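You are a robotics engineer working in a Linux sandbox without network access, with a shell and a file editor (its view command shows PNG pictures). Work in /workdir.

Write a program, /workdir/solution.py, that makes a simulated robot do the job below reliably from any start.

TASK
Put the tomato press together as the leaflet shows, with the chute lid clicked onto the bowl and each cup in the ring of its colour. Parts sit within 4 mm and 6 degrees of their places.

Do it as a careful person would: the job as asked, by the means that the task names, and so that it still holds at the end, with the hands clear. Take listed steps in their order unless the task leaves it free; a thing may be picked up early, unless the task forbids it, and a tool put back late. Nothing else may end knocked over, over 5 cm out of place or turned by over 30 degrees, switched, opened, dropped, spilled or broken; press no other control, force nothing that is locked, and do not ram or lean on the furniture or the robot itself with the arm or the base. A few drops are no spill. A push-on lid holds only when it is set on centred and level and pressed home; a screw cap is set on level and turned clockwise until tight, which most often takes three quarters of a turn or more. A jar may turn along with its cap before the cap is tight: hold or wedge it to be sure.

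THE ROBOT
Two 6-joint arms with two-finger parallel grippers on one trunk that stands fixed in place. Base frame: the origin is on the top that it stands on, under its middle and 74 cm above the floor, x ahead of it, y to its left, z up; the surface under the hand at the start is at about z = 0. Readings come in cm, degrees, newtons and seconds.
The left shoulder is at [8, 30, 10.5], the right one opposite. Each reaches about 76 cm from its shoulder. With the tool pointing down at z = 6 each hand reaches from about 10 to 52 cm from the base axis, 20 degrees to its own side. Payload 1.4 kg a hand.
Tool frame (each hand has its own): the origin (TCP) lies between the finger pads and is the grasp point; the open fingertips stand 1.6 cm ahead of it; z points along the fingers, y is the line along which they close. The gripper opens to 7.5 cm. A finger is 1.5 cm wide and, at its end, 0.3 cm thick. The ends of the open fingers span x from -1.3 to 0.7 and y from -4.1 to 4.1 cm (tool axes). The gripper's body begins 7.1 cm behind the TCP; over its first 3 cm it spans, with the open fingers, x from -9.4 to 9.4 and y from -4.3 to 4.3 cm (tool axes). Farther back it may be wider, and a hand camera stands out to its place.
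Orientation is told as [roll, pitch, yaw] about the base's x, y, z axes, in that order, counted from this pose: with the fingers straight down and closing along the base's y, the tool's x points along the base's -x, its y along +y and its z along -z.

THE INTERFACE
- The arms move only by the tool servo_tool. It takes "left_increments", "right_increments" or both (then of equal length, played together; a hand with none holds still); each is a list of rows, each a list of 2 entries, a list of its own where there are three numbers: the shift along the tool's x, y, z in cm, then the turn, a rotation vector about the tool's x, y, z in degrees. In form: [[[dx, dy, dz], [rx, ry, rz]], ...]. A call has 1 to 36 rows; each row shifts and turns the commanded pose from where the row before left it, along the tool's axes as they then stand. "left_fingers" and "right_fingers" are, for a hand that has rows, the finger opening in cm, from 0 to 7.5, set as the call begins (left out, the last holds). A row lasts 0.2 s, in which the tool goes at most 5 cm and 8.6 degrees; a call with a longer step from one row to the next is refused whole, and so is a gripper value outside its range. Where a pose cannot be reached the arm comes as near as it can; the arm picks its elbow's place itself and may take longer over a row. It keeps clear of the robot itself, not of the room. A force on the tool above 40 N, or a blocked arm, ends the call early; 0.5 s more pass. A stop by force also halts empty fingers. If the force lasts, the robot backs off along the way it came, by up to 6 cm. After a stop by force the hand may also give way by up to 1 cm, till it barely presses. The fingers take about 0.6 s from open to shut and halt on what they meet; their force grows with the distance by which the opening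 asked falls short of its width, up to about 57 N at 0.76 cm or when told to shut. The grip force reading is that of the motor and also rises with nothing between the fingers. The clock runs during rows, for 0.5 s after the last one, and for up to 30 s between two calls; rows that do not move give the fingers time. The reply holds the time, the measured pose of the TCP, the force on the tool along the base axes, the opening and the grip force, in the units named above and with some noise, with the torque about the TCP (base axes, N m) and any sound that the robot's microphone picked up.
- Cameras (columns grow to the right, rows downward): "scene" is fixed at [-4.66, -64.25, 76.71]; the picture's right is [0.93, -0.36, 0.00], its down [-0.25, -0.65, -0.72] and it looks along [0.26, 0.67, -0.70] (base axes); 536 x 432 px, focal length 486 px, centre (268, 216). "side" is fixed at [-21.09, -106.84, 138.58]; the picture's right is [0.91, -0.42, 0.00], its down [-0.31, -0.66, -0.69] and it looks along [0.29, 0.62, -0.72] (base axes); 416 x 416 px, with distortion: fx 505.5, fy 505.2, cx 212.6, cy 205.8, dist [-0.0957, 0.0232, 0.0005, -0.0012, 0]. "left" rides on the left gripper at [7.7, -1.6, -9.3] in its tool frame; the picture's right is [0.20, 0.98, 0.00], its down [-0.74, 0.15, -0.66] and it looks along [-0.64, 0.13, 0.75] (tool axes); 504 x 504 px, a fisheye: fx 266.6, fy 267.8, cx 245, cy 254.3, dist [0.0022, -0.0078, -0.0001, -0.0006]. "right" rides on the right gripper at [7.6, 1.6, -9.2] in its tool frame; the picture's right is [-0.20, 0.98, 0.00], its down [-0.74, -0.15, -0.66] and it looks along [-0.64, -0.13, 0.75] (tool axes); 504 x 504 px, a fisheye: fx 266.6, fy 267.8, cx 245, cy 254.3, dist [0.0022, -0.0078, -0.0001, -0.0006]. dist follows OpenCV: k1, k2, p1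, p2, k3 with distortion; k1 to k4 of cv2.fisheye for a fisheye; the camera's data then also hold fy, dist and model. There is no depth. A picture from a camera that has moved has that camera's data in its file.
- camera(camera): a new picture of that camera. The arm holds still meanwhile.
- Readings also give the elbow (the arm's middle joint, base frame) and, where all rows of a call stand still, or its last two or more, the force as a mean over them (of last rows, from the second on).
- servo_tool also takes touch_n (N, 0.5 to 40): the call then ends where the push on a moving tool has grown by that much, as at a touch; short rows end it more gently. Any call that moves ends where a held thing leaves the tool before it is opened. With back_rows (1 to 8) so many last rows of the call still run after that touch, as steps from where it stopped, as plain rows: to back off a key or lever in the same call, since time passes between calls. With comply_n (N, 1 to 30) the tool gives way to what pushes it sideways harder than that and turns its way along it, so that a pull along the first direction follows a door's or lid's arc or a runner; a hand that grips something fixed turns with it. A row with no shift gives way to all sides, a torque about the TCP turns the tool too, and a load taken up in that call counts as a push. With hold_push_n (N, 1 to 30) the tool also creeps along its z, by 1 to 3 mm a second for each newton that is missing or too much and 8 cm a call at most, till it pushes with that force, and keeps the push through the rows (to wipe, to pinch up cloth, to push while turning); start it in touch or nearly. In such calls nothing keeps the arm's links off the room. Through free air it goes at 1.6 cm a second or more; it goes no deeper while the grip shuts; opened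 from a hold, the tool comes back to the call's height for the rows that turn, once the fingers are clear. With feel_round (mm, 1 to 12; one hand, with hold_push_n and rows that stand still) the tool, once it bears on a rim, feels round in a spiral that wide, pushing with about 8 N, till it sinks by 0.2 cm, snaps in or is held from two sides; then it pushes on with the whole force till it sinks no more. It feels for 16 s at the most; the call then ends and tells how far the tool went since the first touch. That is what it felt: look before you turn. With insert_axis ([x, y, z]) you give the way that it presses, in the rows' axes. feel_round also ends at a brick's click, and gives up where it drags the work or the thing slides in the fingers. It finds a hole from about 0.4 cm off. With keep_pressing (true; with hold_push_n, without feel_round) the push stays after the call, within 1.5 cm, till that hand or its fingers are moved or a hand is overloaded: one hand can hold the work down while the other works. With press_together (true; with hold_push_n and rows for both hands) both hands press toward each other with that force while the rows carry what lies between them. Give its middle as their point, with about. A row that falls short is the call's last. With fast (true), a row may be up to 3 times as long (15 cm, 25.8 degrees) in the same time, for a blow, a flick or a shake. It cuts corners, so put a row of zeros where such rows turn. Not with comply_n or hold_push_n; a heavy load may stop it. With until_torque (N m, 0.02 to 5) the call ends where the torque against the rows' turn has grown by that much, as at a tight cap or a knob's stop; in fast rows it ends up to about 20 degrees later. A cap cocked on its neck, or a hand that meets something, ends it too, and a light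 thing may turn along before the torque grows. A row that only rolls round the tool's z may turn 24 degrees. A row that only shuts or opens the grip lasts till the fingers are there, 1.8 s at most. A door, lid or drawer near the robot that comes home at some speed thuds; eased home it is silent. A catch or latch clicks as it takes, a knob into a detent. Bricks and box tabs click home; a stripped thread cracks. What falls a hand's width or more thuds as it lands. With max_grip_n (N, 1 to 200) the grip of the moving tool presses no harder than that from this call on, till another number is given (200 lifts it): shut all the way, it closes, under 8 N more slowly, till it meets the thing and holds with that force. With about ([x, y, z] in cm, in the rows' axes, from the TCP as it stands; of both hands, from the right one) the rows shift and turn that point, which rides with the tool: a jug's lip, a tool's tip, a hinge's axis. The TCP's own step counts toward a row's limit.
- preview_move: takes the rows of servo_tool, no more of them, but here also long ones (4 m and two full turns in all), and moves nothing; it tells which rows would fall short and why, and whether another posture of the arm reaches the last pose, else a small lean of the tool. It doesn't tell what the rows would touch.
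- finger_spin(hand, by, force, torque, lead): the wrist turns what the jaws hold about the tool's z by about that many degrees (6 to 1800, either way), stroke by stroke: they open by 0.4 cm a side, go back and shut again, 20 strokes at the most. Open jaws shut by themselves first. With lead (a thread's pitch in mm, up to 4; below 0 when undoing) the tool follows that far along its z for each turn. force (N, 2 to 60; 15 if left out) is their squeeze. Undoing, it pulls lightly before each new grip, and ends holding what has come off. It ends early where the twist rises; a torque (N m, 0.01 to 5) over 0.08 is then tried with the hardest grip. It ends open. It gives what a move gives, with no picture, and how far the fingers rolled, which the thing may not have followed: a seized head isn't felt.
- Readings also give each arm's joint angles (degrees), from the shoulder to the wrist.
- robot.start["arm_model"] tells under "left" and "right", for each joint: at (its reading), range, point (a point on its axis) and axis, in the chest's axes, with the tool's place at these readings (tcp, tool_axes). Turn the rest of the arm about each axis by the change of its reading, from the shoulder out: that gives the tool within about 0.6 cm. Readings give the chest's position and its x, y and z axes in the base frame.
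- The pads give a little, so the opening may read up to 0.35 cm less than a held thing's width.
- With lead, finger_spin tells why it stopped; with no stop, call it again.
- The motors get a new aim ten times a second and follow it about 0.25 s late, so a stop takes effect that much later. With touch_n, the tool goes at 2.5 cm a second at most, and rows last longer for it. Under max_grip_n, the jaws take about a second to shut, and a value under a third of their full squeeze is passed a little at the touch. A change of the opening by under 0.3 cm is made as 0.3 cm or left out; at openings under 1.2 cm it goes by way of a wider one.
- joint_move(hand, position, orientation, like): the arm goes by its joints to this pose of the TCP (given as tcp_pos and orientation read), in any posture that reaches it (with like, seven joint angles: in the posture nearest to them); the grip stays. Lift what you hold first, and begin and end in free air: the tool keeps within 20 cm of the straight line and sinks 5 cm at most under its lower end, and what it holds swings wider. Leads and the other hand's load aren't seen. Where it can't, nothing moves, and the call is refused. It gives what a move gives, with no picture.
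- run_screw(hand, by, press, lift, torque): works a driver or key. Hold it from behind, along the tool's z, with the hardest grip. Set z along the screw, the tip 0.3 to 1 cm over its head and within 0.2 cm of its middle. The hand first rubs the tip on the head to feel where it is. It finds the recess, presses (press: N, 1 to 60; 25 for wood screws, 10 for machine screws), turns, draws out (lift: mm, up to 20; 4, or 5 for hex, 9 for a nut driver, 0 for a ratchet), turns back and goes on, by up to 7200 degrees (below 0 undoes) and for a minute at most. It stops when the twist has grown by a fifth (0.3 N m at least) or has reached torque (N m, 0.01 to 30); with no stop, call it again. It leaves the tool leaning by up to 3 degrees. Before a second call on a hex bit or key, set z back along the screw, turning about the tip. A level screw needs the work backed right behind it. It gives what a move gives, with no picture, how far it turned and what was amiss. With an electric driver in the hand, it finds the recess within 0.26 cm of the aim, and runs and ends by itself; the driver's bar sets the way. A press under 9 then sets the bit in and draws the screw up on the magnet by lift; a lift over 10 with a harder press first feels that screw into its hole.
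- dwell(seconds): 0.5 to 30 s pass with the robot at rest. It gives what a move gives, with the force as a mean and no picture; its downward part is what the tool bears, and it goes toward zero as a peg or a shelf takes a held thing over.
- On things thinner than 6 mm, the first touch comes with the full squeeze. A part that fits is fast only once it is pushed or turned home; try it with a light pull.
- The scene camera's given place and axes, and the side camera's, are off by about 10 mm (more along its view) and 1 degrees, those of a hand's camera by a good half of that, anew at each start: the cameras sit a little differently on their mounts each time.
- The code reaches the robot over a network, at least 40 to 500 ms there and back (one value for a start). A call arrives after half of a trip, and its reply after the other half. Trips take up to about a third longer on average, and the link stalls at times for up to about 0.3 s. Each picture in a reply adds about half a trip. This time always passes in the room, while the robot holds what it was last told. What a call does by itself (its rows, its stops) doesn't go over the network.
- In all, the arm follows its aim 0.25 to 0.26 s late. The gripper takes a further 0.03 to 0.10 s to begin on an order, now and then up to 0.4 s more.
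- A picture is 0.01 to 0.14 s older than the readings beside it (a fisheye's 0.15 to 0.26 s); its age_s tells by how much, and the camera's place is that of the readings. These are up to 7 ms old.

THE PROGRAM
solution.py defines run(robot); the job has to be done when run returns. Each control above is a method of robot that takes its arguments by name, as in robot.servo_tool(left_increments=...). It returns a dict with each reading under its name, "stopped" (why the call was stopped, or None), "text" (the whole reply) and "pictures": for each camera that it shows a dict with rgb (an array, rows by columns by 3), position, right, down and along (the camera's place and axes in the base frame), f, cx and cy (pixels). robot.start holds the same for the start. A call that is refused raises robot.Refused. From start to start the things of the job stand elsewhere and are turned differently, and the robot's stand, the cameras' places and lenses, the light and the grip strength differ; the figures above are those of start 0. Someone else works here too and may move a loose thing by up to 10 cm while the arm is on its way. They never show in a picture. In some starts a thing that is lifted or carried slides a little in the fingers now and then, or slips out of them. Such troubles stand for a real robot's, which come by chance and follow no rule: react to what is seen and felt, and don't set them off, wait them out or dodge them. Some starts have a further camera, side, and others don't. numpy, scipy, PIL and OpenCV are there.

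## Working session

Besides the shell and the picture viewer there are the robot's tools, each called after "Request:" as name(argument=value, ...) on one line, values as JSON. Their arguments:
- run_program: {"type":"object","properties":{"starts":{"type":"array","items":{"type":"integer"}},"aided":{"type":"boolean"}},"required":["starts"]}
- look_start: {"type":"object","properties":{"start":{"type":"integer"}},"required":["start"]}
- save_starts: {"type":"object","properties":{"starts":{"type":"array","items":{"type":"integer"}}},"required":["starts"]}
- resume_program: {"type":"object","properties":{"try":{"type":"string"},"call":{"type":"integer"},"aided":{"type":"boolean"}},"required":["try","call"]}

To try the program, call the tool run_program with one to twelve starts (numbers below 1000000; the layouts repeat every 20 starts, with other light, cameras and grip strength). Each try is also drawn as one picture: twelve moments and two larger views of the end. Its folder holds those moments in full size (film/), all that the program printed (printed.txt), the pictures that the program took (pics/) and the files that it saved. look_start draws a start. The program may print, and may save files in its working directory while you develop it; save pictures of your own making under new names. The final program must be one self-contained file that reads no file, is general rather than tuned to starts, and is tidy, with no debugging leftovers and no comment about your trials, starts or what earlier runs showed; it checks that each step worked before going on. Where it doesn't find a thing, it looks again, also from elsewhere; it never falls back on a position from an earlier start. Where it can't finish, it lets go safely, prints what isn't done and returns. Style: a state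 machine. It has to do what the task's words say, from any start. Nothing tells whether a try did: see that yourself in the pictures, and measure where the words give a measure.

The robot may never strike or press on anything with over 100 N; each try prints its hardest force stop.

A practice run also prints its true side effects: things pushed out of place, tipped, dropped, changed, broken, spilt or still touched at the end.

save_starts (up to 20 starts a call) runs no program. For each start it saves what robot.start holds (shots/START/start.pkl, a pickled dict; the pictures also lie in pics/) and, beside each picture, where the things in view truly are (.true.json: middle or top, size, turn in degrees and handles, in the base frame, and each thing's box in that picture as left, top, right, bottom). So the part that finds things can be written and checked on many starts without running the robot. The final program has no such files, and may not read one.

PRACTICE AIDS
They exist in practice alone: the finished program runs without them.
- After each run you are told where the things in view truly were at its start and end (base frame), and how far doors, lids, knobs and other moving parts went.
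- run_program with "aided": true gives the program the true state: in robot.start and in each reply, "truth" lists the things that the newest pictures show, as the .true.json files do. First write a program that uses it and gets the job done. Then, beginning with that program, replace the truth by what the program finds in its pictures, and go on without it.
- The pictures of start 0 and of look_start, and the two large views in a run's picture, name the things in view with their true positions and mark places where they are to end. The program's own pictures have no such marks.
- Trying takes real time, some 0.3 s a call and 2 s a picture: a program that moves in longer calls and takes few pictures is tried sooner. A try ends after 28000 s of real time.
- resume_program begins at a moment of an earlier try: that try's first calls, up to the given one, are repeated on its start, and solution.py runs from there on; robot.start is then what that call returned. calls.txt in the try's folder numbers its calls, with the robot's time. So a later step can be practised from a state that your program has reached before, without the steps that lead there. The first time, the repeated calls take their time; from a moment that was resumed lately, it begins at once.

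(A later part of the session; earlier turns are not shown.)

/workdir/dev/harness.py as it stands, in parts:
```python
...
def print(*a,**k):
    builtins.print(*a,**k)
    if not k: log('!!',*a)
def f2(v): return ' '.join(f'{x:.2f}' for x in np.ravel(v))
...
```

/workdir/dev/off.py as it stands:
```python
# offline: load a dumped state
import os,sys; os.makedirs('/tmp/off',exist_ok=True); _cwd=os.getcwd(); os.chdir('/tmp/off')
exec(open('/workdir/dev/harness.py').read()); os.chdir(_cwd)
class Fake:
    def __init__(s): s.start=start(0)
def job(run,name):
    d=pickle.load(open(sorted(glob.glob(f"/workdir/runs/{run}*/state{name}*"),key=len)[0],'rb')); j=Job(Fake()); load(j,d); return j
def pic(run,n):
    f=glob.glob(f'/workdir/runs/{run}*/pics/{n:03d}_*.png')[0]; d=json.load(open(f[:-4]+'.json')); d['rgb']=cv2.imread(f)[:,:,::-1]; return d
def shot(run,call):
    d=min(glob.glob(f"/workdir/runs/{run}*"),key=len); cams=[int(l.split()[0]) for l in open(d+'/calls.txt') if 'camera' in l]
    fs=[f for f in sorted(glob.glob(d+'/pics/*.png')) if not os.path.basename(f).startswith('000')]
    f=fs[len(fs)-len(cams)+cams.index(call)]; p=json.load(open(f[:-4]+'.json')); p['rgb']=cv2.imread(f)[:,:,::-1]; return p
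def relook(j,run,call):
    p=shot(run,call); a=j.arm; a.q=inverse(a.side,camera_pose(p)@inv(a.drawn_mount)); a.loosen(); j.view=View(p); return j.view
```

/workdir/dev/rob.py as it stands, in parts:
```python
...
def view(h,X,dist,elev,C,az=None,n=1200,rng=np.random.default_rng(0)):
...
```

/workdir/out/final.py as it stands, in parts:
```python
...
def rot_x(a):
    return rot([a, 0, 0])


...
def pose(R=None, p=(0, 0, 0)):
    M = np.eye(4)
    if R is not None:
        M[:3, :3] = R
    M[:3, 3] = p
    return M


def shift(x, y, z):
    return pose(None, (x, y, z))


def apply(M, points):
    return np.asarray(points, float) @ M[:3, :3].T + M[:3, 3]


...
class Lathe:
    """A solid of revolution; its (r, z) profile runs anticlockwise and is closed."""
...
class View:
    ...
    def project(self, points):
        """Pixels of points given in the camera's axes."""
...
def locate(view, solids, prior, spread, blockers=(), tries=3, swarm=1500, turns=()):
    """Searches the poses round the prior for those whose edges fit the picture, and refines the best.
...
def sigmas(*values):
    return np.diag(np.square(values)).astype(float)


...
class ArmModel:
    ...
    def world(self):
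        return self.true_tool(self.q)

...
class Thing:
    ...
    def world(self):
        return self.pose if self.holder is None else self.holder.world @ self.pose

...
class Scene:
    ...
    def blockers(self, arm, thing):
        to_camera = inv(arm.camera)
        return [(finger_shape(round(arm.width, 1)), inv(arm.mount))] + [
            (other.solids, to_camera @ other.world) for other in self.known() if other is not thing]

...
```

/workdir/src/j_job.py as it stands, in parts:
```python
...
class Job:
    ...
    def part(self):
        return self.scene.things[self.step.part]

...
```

```bash
cd /workdir; cat dev/lk.py; for s in 0 6 10 11; do echo == $s; tail -22 runs/025_start$s/log.txt | cut -c1-210; done
```

```text
import sys,cv2,numpy as np,glob
# lk.py run n1 n2 ... [-b x0 y0 x1 y1] [-s size] [-c cols]
a=sys.argv[1:]; box=(130,60,880,690); size=520; cols=3
def opt(k,n):
    if k in a: i=a.index(k); v=list(map(int,a[i+1:i+1+n])); del a[i:i+1+n]; return v
box=opt('-b',4) or box; size=(opt('-s',1) or [size])[0]; cols=(opt('-c',1) or [cols])[0]
d=sorted(glob.glob(f'/workdir/runs/{a[0]}*'))[0]; ims=[]
for n in a[1:]:
    im=cv2.imread(f'{d}/look{int(n):03d}.jpg'); t=im[:34,:330].copy(); im=im[box[1]:box[3],box[0]:box[2]]
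    im=cv2.resize(im,(size,int(size*im.shape[0]/im.shape[1])),interpolation=cv2.INTER_AREA)[::-1,::-1].copy(); t=cv2.resize(t,None,fx=.6,fy=.6); im[:t.shape[0],:t.shape[1]]=t; ims.append(im)
cols=min(cols,len(ims))
while len(ims)%cols: ims.append(ims[0]*0)
cv2.imwrite('/workdir/out/a.png',np.vstack([np.hstack(ims[i:i+cols]) for i in range(0,len(ims),cols)]))
== 0
  plan left tilt 14 drop 0.3 cost 15.4
lost #96 seal 488s
!! seal: it left the fingers over its seat
release #96 seal 488s
    fingers 5.24 -> 5.22 0.0
    move#98 l n4 err 0.09 -0.02 0.11 dq 0.2 F [-6.0, 3.7, -4.9] w 5.22 push 0.0
check #98 seal 492s
  look23#99 l True seal 0.56/23 d0.64 a0.6; green cup 0.56/36 d0.17 a0.1; red cup 0.66/84 d0.09 a0.0; base 0.79/179 d0.10 a0.1; bowl 0.72/280 d0.02 a0.2
     off seat -0.04 -0.23 -0.52 tilt 0.5 yaw -19.9
     truth -15.53 -7.23 1.60 [0.2, 3.0] tilt 17 yaw 26.0 | est -0.04 -0.23 10.48 yaw -20
!! seal: it doesn't sit right
choose #99 seal 495s
!! seal: no grip takes it from where it is to its seat
relay #99 seal 496s
give_up #99 seal 504s
finish #99  504s
    move#100 l n13 err -0.02 -0.11 0.13 dq 0.3 F [2.3, 1.0, 2.4] w 5.22
    find auger  False 
  look24#101 l None green cup 0.73/73 d0.09 a0.1; red cup 0.77/60 d0.06 a0.3; base 0.72/206 d0.03 a0.1; bowl 0.66/117 d0.08 a0.3; funnel 0.67/39 d0.15 a0.1; lid 0.70/81 d0.04 a0.0; cage 0.71/208 d0.15 a0.1; pus
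report #101  520s
!! Not put in place: seal, cage, sieve, auger, lid, funnel, pusher.
end 520s {'servo_tool': 315, 'nservo_tool': 69, 'rows': 625, 'joint_move': 3, 'njoint_move': 2, 'camera': 81, 'ncamera': 30} cpu 58
== 6
     truth -16.19 -2.43 1.50 [0.4, 2.5] tilt 12 yaw -92.0 | est 0.10 0.00 17.88 yaw -61
  plan left tilt 14 drop 0.3 cost 11.6
lost #95 seal 482s
!! seal: it left the fingers over its seat
release #95 seal 482s
    fingers 5.24 -> 5.18 0.0
    move#97 l n4 err 0.12 0.03 -0.12 dq 0.3 F [-5.8, 2.6, -4.7] w 5.18 push 0.0
check #97 seal 486s
  look23#98 l True seal 0.64/27 d1.27 a2.3; green cup 0.72/57 d0.14 a0.3; red cup 0.63/45 d0.20 a0.1; base 0.79/152 d0.05 a0.2; bowl 0.68/292 d0.02 a0.1
     off seat 0.06 0.01 -1.20 tilt 2.4 yaw -60.7
     truth -16.19 -2.43 1.50 [0.4, 2.5] tilt 12 yaw -92.0 | est 0.04 0.03 9.80 yaw -61
!! seal: it doesn't sit right
choose #98 seal 490s
!! seal: no grip takes it from where it is to its seat
relay #98 seal 490s
give_up #98 seal 499s
finish #98  499s
    move#99 l n11 err 0.48 -0.28 0.12 dq 1.4 F [1.6, 0.5, 3.7] w 5.18
  look24#100 l None green cup 0.67/81 d0.15 a0.1; red cup 0.73/74 d0.06 a0.2; base 0.77/243 d0.11 a0.0; bowl 0.67/148 d0.09 a0.3; funnel 0.72/63 d0.09 a0.0; lid 0.76/92 d0.06 a0.0; cage 0.72/196 d0.10 a0.2; pus
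report #100  518s
!! Not put in place: seal, cage, sieve, auger, lid, funnel, pusher.
end 518s {'servo_tool': 329, 'nservo_tool': 68, 'rows': 617, 'joint_move': 5, 'njoint_move': 2, 'camera': 78, 'ncamera': 30} cpu 56
== 10
  look44#148 r False seal 0.18/18 d0.07 a0.1 MISS; green cup 0.68/104 d0.20 a0.3; red cup 0.73/90 d0.18 a0.1; base 0.84/284 d0.07 a0.2; bowl 0.74/209 d0.04 a0.1; funnel 0.71/54 d0.05 a0.1; lid 0.80/116 d0.05 a0
     truth -7.39 -4.09 1.90 [1.3, 2.5] tilt 180 yaw 42.0 | est -0.00 -0.04 11.00 yaw -100
    find seal {'fallen': True} False 
    move#149 r n12 err 0.17 -0.11 0.06 dq 0.5 F [-1.4, -4.3, -5.4] w 5.22
  look45#150 r None green cup 0.75/85 d0.17 a0.2; base 0.84/155 d0.08 a0.1; bowl 0.75/78 d0.04 a0.0; sieve 0.82/111 d0.05 a0.1; cage 0.76/213 d0.05 a0.0; pusher 0.78/71 d0.03 a0.1; green tray 0.66/219 d0.31 a0.
     truth -7.39 -4.09 1.90 [1.3, 2.5] tilt 180 yaw 42.0 | est -0.00 -0.04 11.00 yaw -100
    find seal {'fallen': True} False 
    move#152 r n40 err -0.03 0.10 -0.08 dq 1.0 F [1.7, -1.3, 1.8] w 5.22
    move#153 l n16 err 0.02 -0.29 -0.04 dq 1.1 F [-0.5, 1.8, 2.2] w 7.51
  look46#154 l None green cup 0.77/14 d0.25 a0.2; base 0.80/69 d0.06 a0.1; bowl 0.78/29 d0.10 a0.1; sieve 0.83/139 d0.09 a0.0; cage 0.71/157 d0.05 a0.1; pusher 0.83/59 d0.05 a0.1; green tray 0.68/197 d0.16 a0.7
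     truth -7.39 -4.09 1.90 [1.3, 2.5] tilt 180 yaw 42.0 | est -0.01 -0.04 11.00 yaw -100
    find seal {'fallen': True} True 38.01 -19.77 1.27 tilt 5
choose #154 seal 698s
!! seal: no grip takes it from where it is to its seat
relay #154 seal 698s
give_up #154 seal 709s
finish #154  709s
    move#155 l n14 err 0.05 -0.01 0.16 dq 0.3 F [2.0, 0.2, 0.0] w 7.51
  look47#156 l None seal 0.83/24 d1.19 a5.0; green cup 0.76/38 d0.25 a0.2; base 0.68/77 d0.05 a0.1; bowl 0.70/72 d0.09 a0.2; sieve 0.85/131 d0.11 a0.1; cage 0.68/150 d0.01 a0.1; pusher 0.81/57 d0.05 a0.1; seal 
report #156  724s
!! Not put in place: seal, cage, sieve, auger, lid, funnel, pusher.
end 724s {'servo_tool': 446, 'nservo_tool': 102, 'rows': 895, 'joint_move': 4, 'njoint_move': 2, 'camera': 122, 'ncamera': 52} cpu 91
== 11
     truth -9.27 -4.78 1.90 [1.3, 2.5] tilt 0 yaw -117.0 | est 0.00 0.00 11.00 yaw -130
    move#87 l n4 err 0.06 0.01 0.09 dq 0.1 F [-0.5, 0.3, -2.3] w 5.22
  look24#88 l False seal 0.27/85 d0.32 a0.4 MISS; red cup 0.56/22 d0.05 a0.1; base 0.69/85 d0.06 a0.2; bowl 0.80/233 d0.08 a0.1
     off seat 0.00 0.00 -0.00 tilt 0.0 yaw -130.2
     truth -9.27 -4.78 1.90 [1.3, 2.5] tilt 0 yaw -117.0 | est 0.00 0.00 11.00 yaw -130
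!! seal: it isn't to be seen on its seat
seek #88 seal 465s
    find seal {'fallen': True} False 
    move#89 l n13 err -0.06 0.09 -0.08 dq 0.3 F [1.8, 1.2, 3.4] w 5.22
  look25#90 l None green cup 0.76/79 d0.09 a0.2; red cup 0.77/61 d0.03 a0.1; base 0.71/209 d0.05 a0.1; bowl 0.66/122 d0.05 a0.3; lid 0.68/44 d0.08 a0.1; cage 0.70/208 d0.11 a0.2; pusher 0.77/37 d0.06 a0.0; gree
     truth -9.27 -4.78 1.90 [1.3, 2.5] tilt 0 yaw -117.0 | est -0.05 0.03 11.01 yaw -130
    find seal {'fallen': True} True 30.11 17.11 0.43 tilt 0
choose #90 seal 475s
!! seal: no grip takes it from where it is to its seat
relay #90 seal 475s
give_up #90 seal 485s
finish #90  485s
    move#91 l n2 err 0.09 -0.04 -0.04 dq 0.2 F [-2.0, 1.2, -4.1] w 5.22
  look26#92 l None seal 0.81/38 d0.89 a0.0; green cup 0.75/80 d0.05 a0.1; red cup 0.77/61 d0.02 a0.1; base 0.73/209 d0.06 a0.2; bowl 0.65/123 d0.06 a0.3; lid 0.67/44 d0.04 a0.0; cage 0.72/208 d0.02 a0.1; pusher
report #92  499s
!! Not put in place: seal, cage, sieve, auger, lid, funnel, pusher.
end 499s {'servo_tool': 299, 'nservo_tool': 62, 'rows': 503, 'joint_move': 3, 'njoint_move': 2, 'camera': 77, 'ncamera': 28} cpu 56
```

```bash
cd /workdir; for s in 0 1 2 3 4 5 6 7 8 9 10 11; do echo "== $s: $(awk '/DROPPED/{d=1; h=$NF; next} d&&/truth/{printf "h%s->(%s %s %s t%s) ", h,$2,$3,$4,$8; d=0}' runs/025_start$s/log.txt)"; done; awk '/DROPPED/{n++} n>=2' runs/025_start3/log.txt | cut -c1-150 | grep -v "move#" | sed -n 8,48p
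```

```text
== 0: h12.72->(-15.53 -7.23 1.60 t17) 
== 1: h11.73->(-12.51 -9.84 1.90 t1) h17.88->(-13.03 -7.30 1.30 t158) h15.87->(-16.84 -11.55 1.00 t0) 
== 2: h7.43->(-17.99 -5.05 1.00 t0) h9.35->(-16.32 -4.16 1.40 t11) h11.95->(-15.70 -3.91 1.50 t14) 
== 3: h14.85->(11.77 -13.85 0.60 t180) h16.03->(15.72 -20.44 0.60 t180) 
== 4: h18.40->(-11.99 -2.58 1.90 t2) h21.34->(-16.91 -3.01 1.00 t0) h21.24->(-27.89 -7.93 1.00 t0) 
== 5: h24.65->(15.75 2.92 1.70 t140) 
== 6: h15.77->(-16.19 -2.43 1.50 t12) 
== 7: h7.58->(-25.77 -4.61 1.00 t0) h9.27->(-26.16 -4.38 1.00 t0) h16.01->(-23.75 -4.35 1.00 t0) 
== 8: h5.44->(-22.70 -15.15 1.00 t0) h5.66->(-22.90 -13.73 1.00 t0) h4.94->(-22.68 -13.34 1.00 t0) 
== 9: h11.36->(-16.79 -6.54 1.00 t0) h21.27->(-16.36 -0.35 1.70 t175) h8.57->(-18.11 -6.85 1.00 t180) 
== 10: h15.17->(-15.52 -14.14 1.60 t17) h7.45->(-15.24 -14.47 1.70 t19) h17.69->(-7.39 -4.09 1.90 t180) 
== 11: h19.46->(-9.27 -4.78 1.90 t0) 
release #143 seal 679s
    fingers 5.24 -> 5.23 0.1
check #145 seal 682s
  look38#146 l False seal 0.30/87 d0.35 a1.1 MISS; green cup 0.81/44 d0.09 a0.1; red cup 0.69/38 d0.02 a0.1; base 0.78/151 d0.11 a0.3; bowl 0.77/293 d
     off seat -0.00 0.00 -0.00 tilt 0.0 yaw -50.2
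     truth 15.72 -20.44 0.60 [0.0, 1.2] tilt 180 yaw 168.0 | est -0.00 0.00 11.00 yaw -50
  look39#148 l False seal 0.28/96 d0.20 a1.7 MISS; base 0.74/58 d0.05 a0.1; bowl 0.91/186 d0.05 a0.1
     off seat 0.00 0.00 -0.00 tilt 0.0 yaw -50.2
     truth 15.72 -20.44 0.60 [0.0, 1.2] tilt 180 yaw 168.0 | est 0.00 0.00 11.00 yaw -50
!! seal: it isn't to be seen on its seat
seek #148 seal 692s
    find seal {'fallen': True} False 
  look40#150 l None green cup 0.73/84 d0.14 a0.1; red cup 0.79/73 d0.04 a0.1; base 0.81/245 d0.07 a0.0; bowl 0.72/142 d0.07 a0.4; funnel 0.74/59 d0.09
     truth 15.72 -20.44 0.60 [0.0, 1.2] tilt 180 yaw 168.0 | est -0.00 0.02 11.00 yaw -50
    find seal {'fallen': True} True 17.12 2.80 0.88 tilt 3
choose #150 seal 702s
  plan left tilt 14 drop 0.5 cost 9.5
reach #150 seal 703s
  look41#152 l True seal 0.75/53 d1.05 a2.9; seal 0.68/108 d0.23 a3.0; red cup 0.84/52 d0.05 a0.2; base 0.84/108 d0.09 a0.3; auger 0.68/17 d0.10 a0.1
     truth 15.72 -20.44 0.60 [0.0, 1.2] tilt 180 yaw 168.0 | est 14.99 -20.48 1.58 yaw -172
  plan left tilt 14 drop 0.5 cost 9.6
grasp #152 seal 715s
  look42#154 l True seal 0.66/110 d0.11 a0.4; red cup 0.79/40 d0.07 a0.1; base 0.83/103 d0.07 a0.2; lid 0.81/115 d0.20 a0.4
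     truth 15.72 -20.44 0.60 [0.0, 1.2] tilt 180 yaw 168.0 | est 14.95 -20.53 1.58 yaw -172
    fingers 4.00 -> 4.06 1.4
  look43#159 l True seal 0.66/107 d1.47 a4.2; red cup 0.79/36 d0.09 a0.1; base 0.83/102 d0.07 a0.2; lid 0.83/119 d0.12 a0.3; auger 0.63/23 d0.15 a0.2
     inhand 0.84 0.19 -1.01 0.74 -4.48 6.59 | off seat 14.09 -20.82 -8.76 tilt 5.0 yaw -165.2
     truth 15.82 -20.45 0.60 [0.0, 1.2] tilt 180 yaw 168.0 | est 14.14 -20.80 2.24 yaw -165
lost #159 seal 731s
    fingers 5.54 -> 5.54 0.0
  look44#161 l None red cup 0.79/37 d0.03 a0.0; base 0.83/102 d0.05 a0.2; lid 0.83/119 d0.05 a0.2; seal 0.65/108 d1.13 a0.1
     truth 15.82 -20.45 0.60 [0.0, 1.2] tilt 180 yaw 168.0 | est 15.05 -20.58 1.41 yaw -165
!! seal: it isn't in the fingers
seek #161 seal 737s
    find seal {'fallen': True} True 16.99 2.88 0.76 tilt 0
choose #161 seal 738s
  plan left tilt 14 drop 0.5 cost 9.5
reach #161 seal 738s
  look45#163 l True seal 0.66/109 d0.72 a0.1; seal 0.64/109 d0.40 a0.2; red cup 0.83/105 d0.13 a0.1; base 0.82/147 d0.14 a0.2; bowl 0.64/34 d0.12 a0.2
     truth 15.82 -20.45 0.60 [0.0, 1.2] tilt 180 yaw 168.0 | est 15.12 -20.71 1.47 yaw -165
  plan left tilt 14 drop 0.5 cost 9.6
```

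```bash
cd /workdir; sed -n 75,206p src/c_vision.py; sed -n 1,148p src/f_belief.py
```

```text
        across, along = ((gx * nx + gy * ny) ** 2).sum(2), ((gy * nx - gx * ny) ** 2).sum(2)
        e = np.sqrt(across)
        left, mid, right = e[:, :-2], e[:, 1:-1], e[:, 2:]
        peak = (mid > left) & (mid >= right)
        offsets = k[1:-1] + np.where(peak, 0.25 * (left - right) / np.minimum(left - 2 * mid + right, -1e-9), 0)
        power = np.maximum(across - 3 * along, 0)[:, 1:-1]
        strength = peak * power / (power + EDGE_FLOOR ** 2)
        top = np.argsort(-strength, axis=1)[:, :4]
        return np.take_along_axis(offsets, top, 1), np.take_along_axis(strength, top, 1)

    def agreement(self, pixels, normals, sigma):
        """How much of an edge (0 to 1) lies within about sigma of each pixel."""
        offsets, strength = self.edges_across(pixels, normals, 2 * sigma + 1)
        return (strength * np.exp(-0.5 * (offsets / sigma) ** 2)).max(1)


class Outline:
    """The edges that a view should show of some solids; all poses are in the camera's axes."""

    def __init__(self, view, solids, M, blockers=(), most=600):
        eye = inv(M)[:3, 3]
        p, t, n, there, outline = all_edges(solids, eye)
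        self.ids = np.flatnonzero(there)
        self.whole = len(self.ids)
        seen = apply(M, p[self.ids])
        self.ids = self.ids[(view.usable[view.index(view.project(seen))] > 0) & (seen[:, 2] > 1)]
        self.ids = self.ids[::len(self.ids) // (3 * most) + 1]
        lifted = apply(M, p[self.ids] + 0.04 * n[self.ids])
        free = first_hit(solids, M, np.zeros(3), lifted) > 1
        for others, at in blockers:
            free[free] = first_hit(others, at, np.zeros(3), lifted[free]) > 0.985
        self.ids = self.ids[free]
        if len(self.ids) > most:
            self.ids = self.ids[np.linspace(0, len(self.ids) - 1, most).astype(int)]
        self.points, self.tangents, self.outline = p[self.ids], t[self.ids], outline[self.ids]
        seen = apply(M, self.points)
        self.pixels = view.project(seen)
        along = view.project(seen + 0.01 * self.tangents @ M[:3, :3].T) - self.pixels
        self.normals = unit(along)[:, ::-1] * [-1, 1]
        self.weight = np.clip(norm(along, axis=1) * 100 * EDGE_STEP / 5, 0.1, 1)
        self.weight *= np.where(self.outline, 1.0, 0.6)
        self.jacobian = np.stack([view.project(apply(nudge(M, d), self.points)) - self.pixels
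                                  for d in np.eye(6) * 0.01], -1) * 100


class Fit:
    """A pose in the camera's axes, what the edges tell of it, and how well they agree with it."""

    def __init__(self, M, info=None, score=0.0, count=0.0, merit=-1e9):
        self.pose, self.score, self.count, self.merit = M, score, count, merit
        self.info = np.zeros((6, 6)) if info is None else info
        self.pull = np.zeros(6)


def bin_of(normals):
    return np.rint(np.arctan2(normals[..., 1], normals[..., 0]) / np.pi * BINS).astype(int) % BINS


def match(offsets, strength, expected, sigma):
    """Soft choice among edge candidates: the offset taken and the belief in it."""
    w = strength * np.exp(-0.5 * ((offsets - expected[:, None]) / sigma) ** 2)
    total = w.sum(1) + 1e-9
    return (w * offsets).sum(1) / total, total / (total + 0.15)


def refine(view, solids, prior, spread, start, blockers=(), widths=(2.5, 1.5, 1.0)):
    """Draws the edges of the solids onto those of the picture, from pose start.

    The prior pose holds within the covariance spread (of a nudge)."""
    M, stiffness, fit = start, inv(spread), Fit(start)
    for sigma in widths:
        o = Outline(view, solids, M, blockers)
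        if len(o.ids) < 12:
            return Fit(M)
        offsets, strength = view.edges_across(o.pixels, o.normals, 2 * sigma + 1)
        J = np.einsum("ni,nij->nj", o.normals, o.jacobian)
        off, x = gap(prior, M), np.zeros(6)
        for s in sigma * np.array([1, 1, 0.85, 0.7, 0.7]):
            target, belief = match(offsets, strength, J @ x, s)
            w = belief * o.weight / PIXEL_NOISE ** 2
            info = J.T @ (J * w[:, None])
            x = np.linalg.solve(info + stiffness, J.T @ (w * target) - stiffness @ off)
        M = nudge(M, x)
        agree = (strength * np.exp(-0.5 * ((offsets - (J @ x)[:, None]) / 1.0) ** 2)).max(1)
        count = o.weight.sum()
        score = agree @ o.weight / count
        fit = Fit(M, info, score, count, (score - 0.25) * count * 0.4 - 0.5 * (off + x) @ stiffness @ (off + x))
        fit.pull = J.T @ (w * (target - J @ x))
    return fit


def locate(view, solids, prior, spread, blockers=(), tries=3, swarm=1500, turns=()):
    """Searches the poses round the prior for those whose edges fit the picture, and refines the best.

    That one is also tried at these turns about its axis."""
    o = Outline(view, solids, prior, blockers, most=260)
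    if len(o.ids) < 12:
        return Fit(prior)
    rng, root, maps = np.random.default_rng(0), np.linalg.cholesky(spread), view.edge_maps()
    J = (o.jacobian @ root).astype(np.float32)
    bins = bin_of(o.normals)
    across = np.einsum("ni,nij->nj", o.normals, J)
    sense = across.T @ across / len(across)
    x = np.r_[np.zeros((1, 6)), rng.normal(size=(2 * swarm, 6)) * 1.2]
    for level, pixels in ((0, 3.0), (0, 2.0), (1, 1.2), (1, 0.8), (2, 0.5), (2, 0.0)):
        row, column = view.index(o.pixels + (x.astype(np.float32) @ J.reshape(-1, 6).T).reshape(len(x), -1, 2))
        value = maps[level][bins, row, column] @ o.weight * BLURS[level] ** 0.5 * 0.5 - 0.5 * (x * x).sum(1)
        order, kept = np.argsort(-value)[:400], []
        while len(order) and len(kept) < (16 if pixels else tries):
            kept.append(x[order[0]])
            d = x[order] - kept[-1]
            order = order[((d @ sense) * d).sum(1) > max(pixels, 1.5) ** 2]
        x = np.array(kept)
        if pixels:
            step = np.linalg.cholesky(inv(sense * 4 / pixels ** 2 + np.eye(6) * 4))
            x = np.r_[x, x[rng.integers(len(x), size=swarm // 2)] + rng.normal(size=(swarm // 2, 6)) @ step.T]
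    fits = [refine(view, solids, prior, spread, nudge(prior, root @ v), blockers) for v in x]
    best = max(fits, key=lambda f: f.merit)
    fits = [refine(view, solids, prior, spread, best.pose @ spin(2, turn), blockers) for turn in turns]
    return max([best, *fits], key=lambda f: f.merit)


def carried(A, B):
    """How a nudge of A shows as a nudge of B."""
    D = inv(A) @ B
    J = np.kron(np.eye(2), D[:3, :3].T)
    J[:3, 3:] = D[:3, :3].T @ np.cross(np.eye(3), D[:3, 3]).T * np.pi / 180
    return J


def sigmas(*values):
    return np.diag(np.square(values)).astype(float)
# ---------------------------------------------------------------- what is known of the arms and the things

FIT_FLOOR = sigmas(0.03, 0.03, 0.03, 0.15, 0.15, 0.15)
SLACK = sigmas(0.09, 0.09, 0.1, 0.25, 0.3, 0.25)
SQUASHED = np.diag([0.91, 1.045, 1, 1])
JOINTS, SAG, ROOT, FLANGE, PLAY, MOUNT = (slice(a, a + 6) for a in range(0, 36, 6))
ARM_SPREAD = np.r_[[1.0, 1.0, 1.2, 2.0, 2.0, 1.5], [1e-4, 0.02, 0.03, 0.08, 0.1, 1e-4], [0.6, 0.6, 0.3, 0.5, 0.5, 0.3],
                   [0.25, 0.25, 0.25, 0.8, 0.8, 0.8], np.sqrt(np.diag(SLACK)), [0.4, 0.4, 0.9, 0.5, 0.5, 0.5]]


class Belief:
    """A Kalman filter over small corrections to its members, each of which takes its own in by correct()."""

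    def __init__(self):
        self.cov, self.rows = np.zeros((0, 0)), {}

    def reset(self, member, spread):
        """From now on the member is known within this covariance, whatever is known of the others."""
        if member not in self.rows:
            self.rows[member] = len(self.cov) + np.arange(len(spread))
            self.cov = np.pad(self.cov, (0, len(spread)))
        self.fade(self.rows[member], 0.0, spread)

    def fade(self, rows, kept, added):
        self.cov[rows] *= kept
        self.cov[:, rows] *= kept
        self.cov[np.ix_(rows, rows)] += added

    def turn(self, thing, angle, doubt):
        """Turns a thing about its axis; its turn is then known within doubt."""
        rows, J = self.rows[thing], np.kron(np.eye(2), rot_z(-angle))
        thing.pose = thing.pose @ pose(rot_z(angle))
        self.cov[rows] = J @ self.cov[rows]
        self.cov[:, rows] = self.cov[:, rows] @ J.T
        self.fade(rows[5:], 0.0, doubt ** 2)

    def matrix(self, terms):
        H = np.zeros((6, len(self.cov)))
        for member, part in terms:
            H[:, self.rows[member]] += part
        return H

    def spread(self, terms):
        """The covariance of a sum of the members' corrections, each times its matrix."""
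        H = self.matrix(terms)
        return H @ self.cov @ H.T + 1e-6 * np.eye(6)

    def learn(self, terms, expected, fit, floor=FIT_FLOOR):
        """Takes in a fit of a pose that was expected elsewhere, and whose nudge the terms make up."""
        H = self.matrix(terms)
        shared = self.cov @ H.T
        gain = shared @ inv(np.eye(6) + fit.info @ (H @ shared + floor))
        correction = gain @ (fit.info @ gap(expected, fit.pose) + fit.pull)
        self.cov -= gain @ fit.info @ shared.T
        self.cov = (self.cov + self.cov.T) / 2
        for member, rows in self.rows.items():
            member.correct(correction[rows])


class ArmModel:
    """Where a tool and its camera truly are at given readings of the joints."""

    def __init__(self, name, belief):
        self.name, self.side, self.belief = name, SIDES[name], belief
        self.errors = np.zeros(len(ARM_SPREAD))
        belief.reset(self, sigmas(*ARM_SPREAD))
        s = self.side
        along = unit([-0.643, 0.1335 * s, 0.7542])
        right = unit(np.cross([-0.7385, 0.153 * s, -0.6565], along))
        self.drawn_mount = pose(np.array([right, np.cross(along, right), along]).T, (7.72, -1.58 * s, -9.3))
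        self.root = shift(6, 30 * s, 0)
        self.q, self.width, self.seen_at = np.zeros(6), 7.5, np.zeros(6)

    def correct(self, change):
        self.errors += change

    def true_tool(self, q):
        e = self.errors
        tool = forward(self.side, q + e[JOINTS] + e[SAG] * weight_pull(self.side, q))
        return nudge(nudge(self.root, e[ROOT]) @ inv(self.root) @ tool, e[FLANGE] + e[PLAY])

    def posture_for(self, tool):
        """The readings at which the tool truly has this pose."""
        q = inverse(self.side, tool)
        for _ in range(3):
            q = inverse(self.side, forward(self.side, q) @ inv(self.true_tool(q)) @ tool)
        return q

    @property
    def world(self):
        return self.true_tool(self.q)

    @property
    def mount(self):
        return nudge(self.drawn_mount, self.errors[MOUNT])

    @property
    def camera(self):
        return self.world @ self.mount

    def terms(self, M):
        """How the errors of the model move a pose M that rides with the tool."""
        J, pull, tool = jacobian(self.side, self.q), weight_pull(self.side, self.q), self.world
        moves = np.c_[J, J * pull, carried(self.root, tool), np.eye(6), np.eye(6), np.zeros((6, 6))]
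        return [(self, carried(tool, M) @ moves)]

    def mount_terms(self, M):
        """How the error of the camera's mount moves what is seen at pose M in its axes."""
        return [(self, np.c_[np.zeros((6, 30)), -carried(np.eye(4), M)])]

    def loosen(self):
        """Forgets as much of the joints' play as they may have changed it by since the last picture."""
        kept = 0.85 * math.exp(-norm(self.q - self.seen_at) / 40)
        self.errors[PLAY] *= kept
        self.belief.fade(self.belief.rows[self][PLAY], kept, (1 - kept ** 2) * SLACK)
        self.seen_at = self.q


class Thing:
    """A thing of the job. Its pose is told in the axes of its holder: the table (None), the base or an arm.

    order is the number of turns about its axis that leave it looking the same, or 0 if it is round.
    It is astray while the pictures show that it isn't at that pose."""

    def __init__(self, name, solids, colour, order=0):
        self.name, self.shape, self.solids, self.colour, self.order = name, solids, solids, colour, order
        self.pose, self.holder, self.astray = None, None, False
        self.points, self.normals = skin_of(solids, 1.2)
        self.radius = np.hypot(*self.points[:, :2].T).max()
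        self.height = self.points[:, 2].max()
        self.foot = np.abs(self.points[:, :2]).max(0).min()
        self.middle = (self.points.min(0) + self.points.max(0)) / 2
        self.small = self.radius < 12
        self.body = [s for s in solids if isinstance(s, Lathe) and not s.frame[:3, 3].any()]
        self.features = [s for s in solids if s not in self.body and self.small]
        self.turn_proof = 0
        self.stands_at = 0.3 if self.small else 0
        self.floor = FIT_FLOOR * (100 if self.height < 2 and not self.small else 1)

    def correct(self, change):
        if self.pose is not None:
            self.pose = nudge(self.pose, change)

    def squash(self, direction):
        """A soft ring now shows narrower along a direction in its axes, and longer across it."""
        turn = pose(rot_z(heading(direction)))
        self.solids = transformed(self.shape, turn @ SQUASHED @ turn.T)
```

```bash
cd /workdir; for s in 1 5 9; do echo == $s; awk '/DROPPED/{n++} n>='$([ $s = 5 ] && echo 1 || echo 2) runs/025_start$s/log.txt | grep -E "look.* seal [0-9]|^!!|find seal|truth|plan" | cut -c1-110 | awk '/truth/{k=$2$3$4$8; if(k==p)next; p=k} {print}' | sed -n 4,34p; done | cut -c1-120
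```

```text
== 1
!! seal: it left the fingers over its seat
  look30#118 l False seal 0.31/51 d0.26 a0.5 MISS; green cup 0.55/32 d0.20 a0.1; red cup 0.65/78 d0.11 a0.2; b
  look31#120 l False seal 0.30/94 d0.39 a0.9 MISS; base 0.71/53 d0.23 a0.3; bowl 0.80/160 d0.05 a0.4
!! seal: it isn't to be seen on its seat
    find seal {'fallen': True} False 
    find seal {'fallen': True} True 29.04 20.37 0.56 tilt 12
  plan left tilt 18 drop 0.3 cost 21.6
  look33#124 l False seal 0.68/57 d0.84 a11.7; seal 0.44/95 d0.49 a3.2 MISS; green cup 0.77/90 d0.14 a0.3; red
!! seal: it isn't where it was
  plan left tilt 18 drop 0.3 cost 21.6
    find seal {'fallen': True} False 
  look34#126 l True seal 0.67/62 d0.25 a1.3; green cup 0.70/74 d0.14 a0.1; red cup 0.73/60 d0.03 a0.1; base 0.
    find seal {'fallen': True} True 28.73 20.47 0.83 tilt 10
  plan left tilt 14 drop 0.3 cost 19.1
  look35#128 l True seal 0.69/58 d1.24 a10.2; seal 0.54/98 d0.50 a11.6; green cup 0.80/73 d0.04 a0.0; red cup 
  plan left tilt 18 drop 0.3 cost 17.3
  look36#130 l True seal 0.61/81 d1.15 a9.3; green cup 0.78/62 d0.12 a0.2; red cup 0.77/31 d0.06 a0.1; base 0.
  look37#137 l True seal 0.76/68 d1.12 a14.6; green cup 0.74/53 d0.16 a0.1; red cup 0.77/19 d0.07 a0.0; base 0
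     truth -13.04 -7.40 1.30 [-0.4, 3.0] tilt 158 yaw 57.0 | est -14.08 -7.90 3.10 yaw -100
    find seal  False 
  look38#139 l None green cup 0.77/57 d0.11 a0.0; red cup 0.78/30 d0.04 a0.0; base 0.76/171 d0.06 a0.1; cage 0
!! seal: it isn't in the fingers
    find seal {'fallen': True} False 
  look39#141 l True seal 0.59/58 d1.82 a0.2; green cup 0.70/74 d0.20 a0.3; red cup 0.69/60 d0.05 a0.1; base 0.
    find seal {'fallen': True} True 28.55 20.48 0.76 tilt 8
  plan left tilt 18 drop 0.3 cost 20.0
  look40#143 l False seal 0.66/59 d1.14 a8.4; seal 0.46/96 d0.29 a2.7 MISS; green cup 0.84/77 d0.07 a0.2; red 
!! seal: it isn't where it was
  plan left tilt 18 drop 0.3 cost 20.0
    find seal {'fallen': True} False 
  look41#145 l True seal 0.65/60 d0.14 a1.2; green cup 0.71/74 d0.14 a0.0; red cup 0.71/60 d0.03 a0.1; base 0.
== 5
!! seal: it left the fingers over its seat
  look29#112 l False seal 0.28/54 d0.22 a0.6 MISS; green cup 0.73/21 d0.03 a0.0; red cup 0.71/85 d0.14 a0.1; b
  look30#114 l False seal 0.46/57 d0.83 a1.3 MISS; red cup 0.45/16 d0.04 a0.0 MISS; base 0.71/79 d0.16 a0.3; b
!! seal: it isn't to be seen on its seat
    find seal {'fallen': True} False 
    find seal {'fallen': True} False 
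    find seal {'fallen': True} False 
    find seal {'fallen': True} False 
    find seal {'fallen': True} False 
    find seal {'fallen': True} False 
  look36#126 l False seal 0.30/42 d0.32 a0.9 MISS; green cup 0.72/94 d0.08 a0.3; red cup 0.75/62 d0.04 a0.1; b
    find seal {'fallen': True} False 
  look37#128 l False seal 0.46/16 d0.26 a0.3 MISS; green cup 0.69/100 d0.15 a0.2; red cup 0.70/82 d0.12 a0.1; 
    find seal {'fallen': True} True 39.46 -2.79 0.91 tilt 17
  plan left tilt 11 drop 0.3 cost 20.2
  look38#130 l True seal 0.63/49 d0.99 a16.7; seal 0.63/120 d0.64 a5.4; base 0.93/78 d0.14 a0.3; lid 0.78/163 
  plan left tilt 14 drop 0.5 cost 17.1
  look39#132 l True seal 0.52/115 d0.22 a1.3; base 0.90/78 d0.10 a0.0; lid 0.74/144 d0.10 a0.3
  look40#140 l True seal 0.67/116 d1.38 a3.8; base 0.91/78 d0.11 a0.2; lid 0.75/136 d0.17 a0.2
     truth 15.67 3.12 1.60 [-0.4, 3.6] tilt 144 yaw -10.0 | est 14.91 2.44 2.57 yaw -136
    find seal  False 
  look41#142 l None base 0.89/78 d0.07 a0.1; lid 0.71/150 d0.05 a0.1; seal 0.42/100 d1.20 a0.0 MISS
!! seal: it isn't in the fingers
    find seal {'fallen': True} False 
  look42#144 l False seal 0.47/18 d1.35 a0.1 MISS; green cup 0.68/86 d0.19 a0.1; red cup 0.74/64 d0.09 a0.0; b
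    find seal {'fallen': True} False 
  look43#146 l True seal 0.61/18 d2.23 a0.1; green cup 0.69/83 d0.16 a0.1; red cup 0.77/69 d0.07 a0.1; base 0.
    find seal {'fallen': True} False 
!! seal: no grip takes it from where it is to its seat
  look44#150 r False seal 0.22/76 d0.77 a0.4 MISS; red cup 0.80/64 d0.39 a0.5; base 0.88/145 d0.32 a0.6; lid 0
!! seal: it isn't where it was
== 9
!! seal: it left the fingers over its seat
  look34#120 l False seal 0.29/51 d0.57 a0.6 MISS; green cup 0.70/40 d0.13 a0.1; red cup 0.64/80 d0.11 a0.1; b
  look35#122 l False seal 0.29/53 d0.45 a0.4 MISS; red cup 0.66/57 d0.07 a0.1; base 0.66/112 d0.07 a0.1; bowl 
!! seal: it isn't to be seen on its seat
    find seal {'fallen': True} False 
    find seal {'fallen': True} True 34.78 24.63 1.07 tilt 6
  plan left tilt 11 drop 0.3 cost 19.7
  look37#126 l True seal 0.69/50 d0.89 a5.8; seal 0.55/76 d0.07 a3.9; green cup 0.84/64 d0.03 a0.3; red cup 0.
  plan left tilt 11 drop 0.3 cost 19.0
  look38#128 l True seal 0.55/83 d0.02 a0.8; green cup 0.86/66 d0.03 a0.2; red cup 0.64/25 d0.04 a0.1; base 0.
  look39#133 l True seal 0.58/55 d0.20 a2.3; green cup 0.84/56 d0.11 a0.0; red cup 0.58/25 d0.08 a0.0; base 0.
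     truth -16.46 -0.45 3.40 [2.5, 4.2] tilt 175 yaw -146.0 | est -16.25 -0.52 3.51 yaw -94
  look40#137 l False seal 0.21/103 d0.16 a0.4 MISS; green cup 0.66/47 d0.19 a0.2; red cup 0.64/84 d0.12 a0.2; 
     truth -18.11 -6.85 1.00 [0.4, 1.6] tilt 180 yaw -143.0 | est 0.26 -0.03 18.04 yaw -30
  plan left tilt 11 drop 0.3 cost 19.0
!! seal: it left the fingers over its seat
  look41#140 l False seal 0.18/45 d0.22 a0.7 MISS; green cup 0.68/37 d0.13 a0.1; red cup 0.64/79 d0.07 a0.1; b
  look42#142 l False seal 0.32/53 d0.40 a0.3 MISS; red cup 0.61/43 d0.14 a0.2; base 0.66/94 d0.07 a0.0; bowl 0
!! seal: it isn't to be seen on its seat
    find seal {'fallen': True} False 
    find seal {'fallen': True} True 28.23 25.95 0.33 tilt 0
  plan left tilt 11 drop 0.3 cost 14.6
  look44#146 l True seal 0.67/61 d0.98 a0.0; seal 0.59/113 d0.74 a0.1; green cup 0.91/53 d0.17 a0.3; red cup 0
  plan left tilt 11 drop 0.3 cost 13.3
  look45#148 l True seal 0.60/111 d0.35 a0.2; green cup 0.90/51 d0.10 a0.3; base 0.78/165 d0.10 a0.2; bowl 0.7
  look46#154 l True seal 0.65/106 d0.47 a0.7; green cup 0.88/44 d0.08 a0.1; base 0.77/156 d0.05 a0.2; bowl 0.7
     truth -18.22 -6.94 3.00 [2.4, 3.6] tilt 180 yaw -141.0 | est -18.58 -6.93 3.30 yaw -90
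  look47#156 l True seal 0.57/105 d0.26 a0.4; green cup 0.67/54 d0.09 a0.1; red cup 0.63/81 d0.10 a0.2; base 0
     truth 0.33 0.28 17.50 [16.9, 18.1] tilt 179 yaw -81.0 | est -0.06 -0.08 17.86 yaw -30
  plan left tilt 11 drop 0.0 cost 13.3
  look48#159 l True seal 0.54/73 d0.38 a0.5; green cup 0.68/63 d0.34 a0.2; red cup 0.62/101 d0.11 a0.2; base 0
```

```bash
cd /workdir/dev; cat > t33.py <<'EOF'
from off import *
# raw crops of the seal
def crop(run,call,name):
    j=job(run,name); relook(j,run,call); M=inv(j.arm.camera)@j.part.world; u=j.view.project(apply(M,j.part.middle)[None])[0].astype(int)
    im=np.pad(j.view.rgb,((70,70),(70,70),(0,0)))[u[1]+10:u[1]+130,u[0]+10:u[0]+130]
    return cv2.resize((255*(im[::-1,::-1,::-1]/255.)**.7).astype(np.uint8),None,fx=3.3,fy=3.3,interpolation=cv2.INTER_CUBIC)
ims=[crop('025_start9',146,'146_grasp'),crop('025_start9',126,'126_grasp'),crop('025_start3',152,'152_grasp'),crop('025_start5',130,'130_grasp'),crop('025_start1',128,'128_grasp')]
for s in (9,3,5):
    f=sorted(glob.glob(f'/workdir/runs/025_start{s}/state*_grasp.pkl'))[3]; n=os.path.basename(f)[5:-4]; ims.append(crop(f'025_start{s}',int(n[:3]),n))
cv2.imwrite('/workdir/out/a.png',np.vstack([np.hstack(ims[:4]),np.hstack(ims[4:8])]))
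EOF
python t33.py
```

```text
(no output)
```

View /workdir/out/a.png

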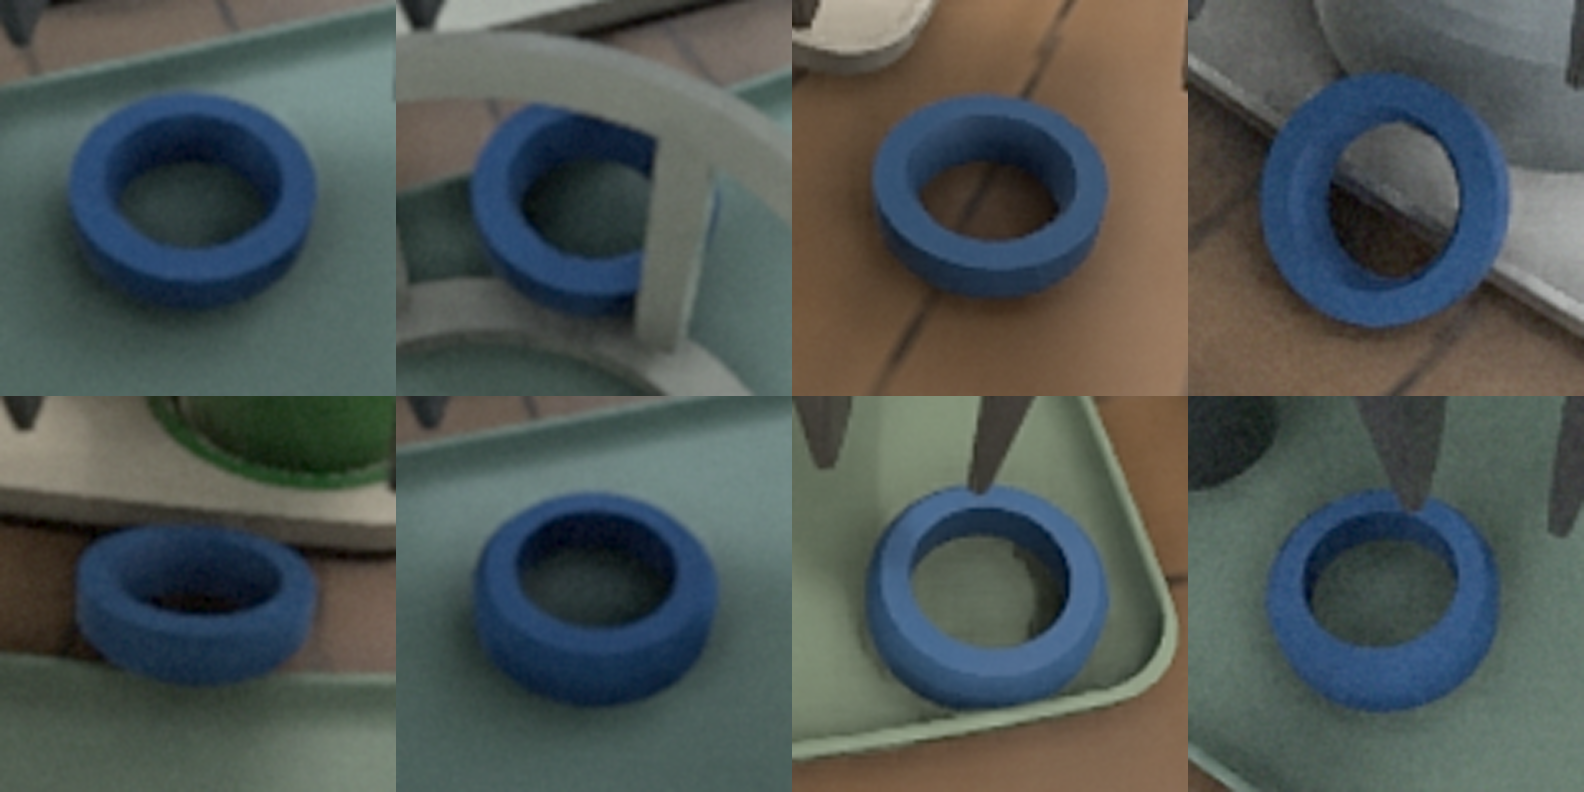

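```bash
cd /workdir/dev; export OMP_NUM_THREADS=1 OPENBLAS_NUM_THREADS=1; cat > t34.py <<'EOF'
from off import *
cases=[('025_start9',146,(-18.11,-6.85,1.0)),('025_start3',152,(15.72,-20.44,.6)),('025_start3',163,(15.82,-20.45,.6))]
V=[]
for run,call,c in cases:
    j=job(run,f'{call}_grasp'); relook(j,run,call); V.append((j,c))
for r,h,ro in ((1.45,.3,2.22),(1.5,.4,2.22),(1.55,.4,2.22),(1.6,.4,2.22),(1.65,.4,2.22),(1.55,.25,2.22),(1.55,.6,2.22),(1.6,.6,2.22),(1.6,.8,2.22)):
    S=[Lathe([(r, 0), (ro, 0), (2.2, 0.8), (1.99, 1.15), (1.45, 1.15),(1.45,h)], soft=(2,5))]; out=[]
    for j,c in V:
        W=j.scene.base.world@shift(*c)@pose(rot_x(180))@shift(0,0,-.575); M=inv(j.arm.camera)@W
        f=locate(j.view,S,M,sigmas(.5,.5,.5,4,4,1),j.scene.blockers(j.arm,j.part))
        out.append(f'{f.score:.2f}/{f.count:.0f} d {f2(gap(M,f.pose)[:5])}')
    print(r,h,' | '.join(out))
EOF
python t34.py
```

```text
1.45 0.3 0.79/103 d 0.17 0.22 0.29 -0.42 1.07 | 0.82/101 d 0.20 -0.15 0.12 0.22 1.19 | 0.82/99 d 0.08 -0.22 0.13 0.90 1.08
1.5 0.4 0.84/105 d 0.14 0.22 0.22 -0.04 0.46 | 0.87/101 d 0.17 -0.14 0.05 0.03 0.53 | 0.86/104 d 0.07 -0.20 0.08 0.46 0.66
1.55 0.4 0.86/106 d 0.14 0.22 0.20 0.11 -0.02 | 0.88/105 d 0.17 -0.14 0.05 -0.20 0.10 | 0.89/104 d 0.07 -0.20 0.07 0.13 0.28
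1.6 0.4 0.83/107 d 0.17 0.23 0.23 0.08 -0.29 | 0.87/105 d 0.20 -0.16 0.07 -0.55 -0.20 | 0.87/104 d 0.09 -0.22 0.08 -0.14 -0.01
1.65 0.4 0.74/95 d 0.19 0.23 0.27 0.07 -0.42 | 0.80/106 d 0.22 -0.17 0.09 -0.66 -0.34 | 0.80/106 d 0.09 -0.23 0.09 -0.32 -0.26
1.55 0.25 0.86/108 d 0.14 0.22 0.20 0.21 -0.01 | 0.89/105 d 0.18 -0.14 0.05 -0.20 0.08 | 0.89/105 d 0.07 -0.20 0.06 0.10 0.24
1.55 0.6 0.85/106 d 0.14 0.22 0.20 0.13 -0.02 | 0.89/104 d 0.17 -0.14 0.05 -0.18 0.10 | 0.89/103 d 0.07 -0.20 0.06 0.13 0.26
1.6 0.6 0.82/106 d 0.17 0.22 0.23 0.04 -0.31 | 0.88/103 d 0.19 -0.16 0.06 -0.53 -0.22 | 0.87/103 d 0.08 -0.22 0.08 -0.21 0.03
1.6 0.8 0.83/104 d 0.16 0.22 0.23 0.06 -0.35 | 0.88/102 d 0.19 -0.16 0.06 -0.53 -0.24 | 0.87/102 d 0.08 -0.21 0.07 -0.24 -0.00
```

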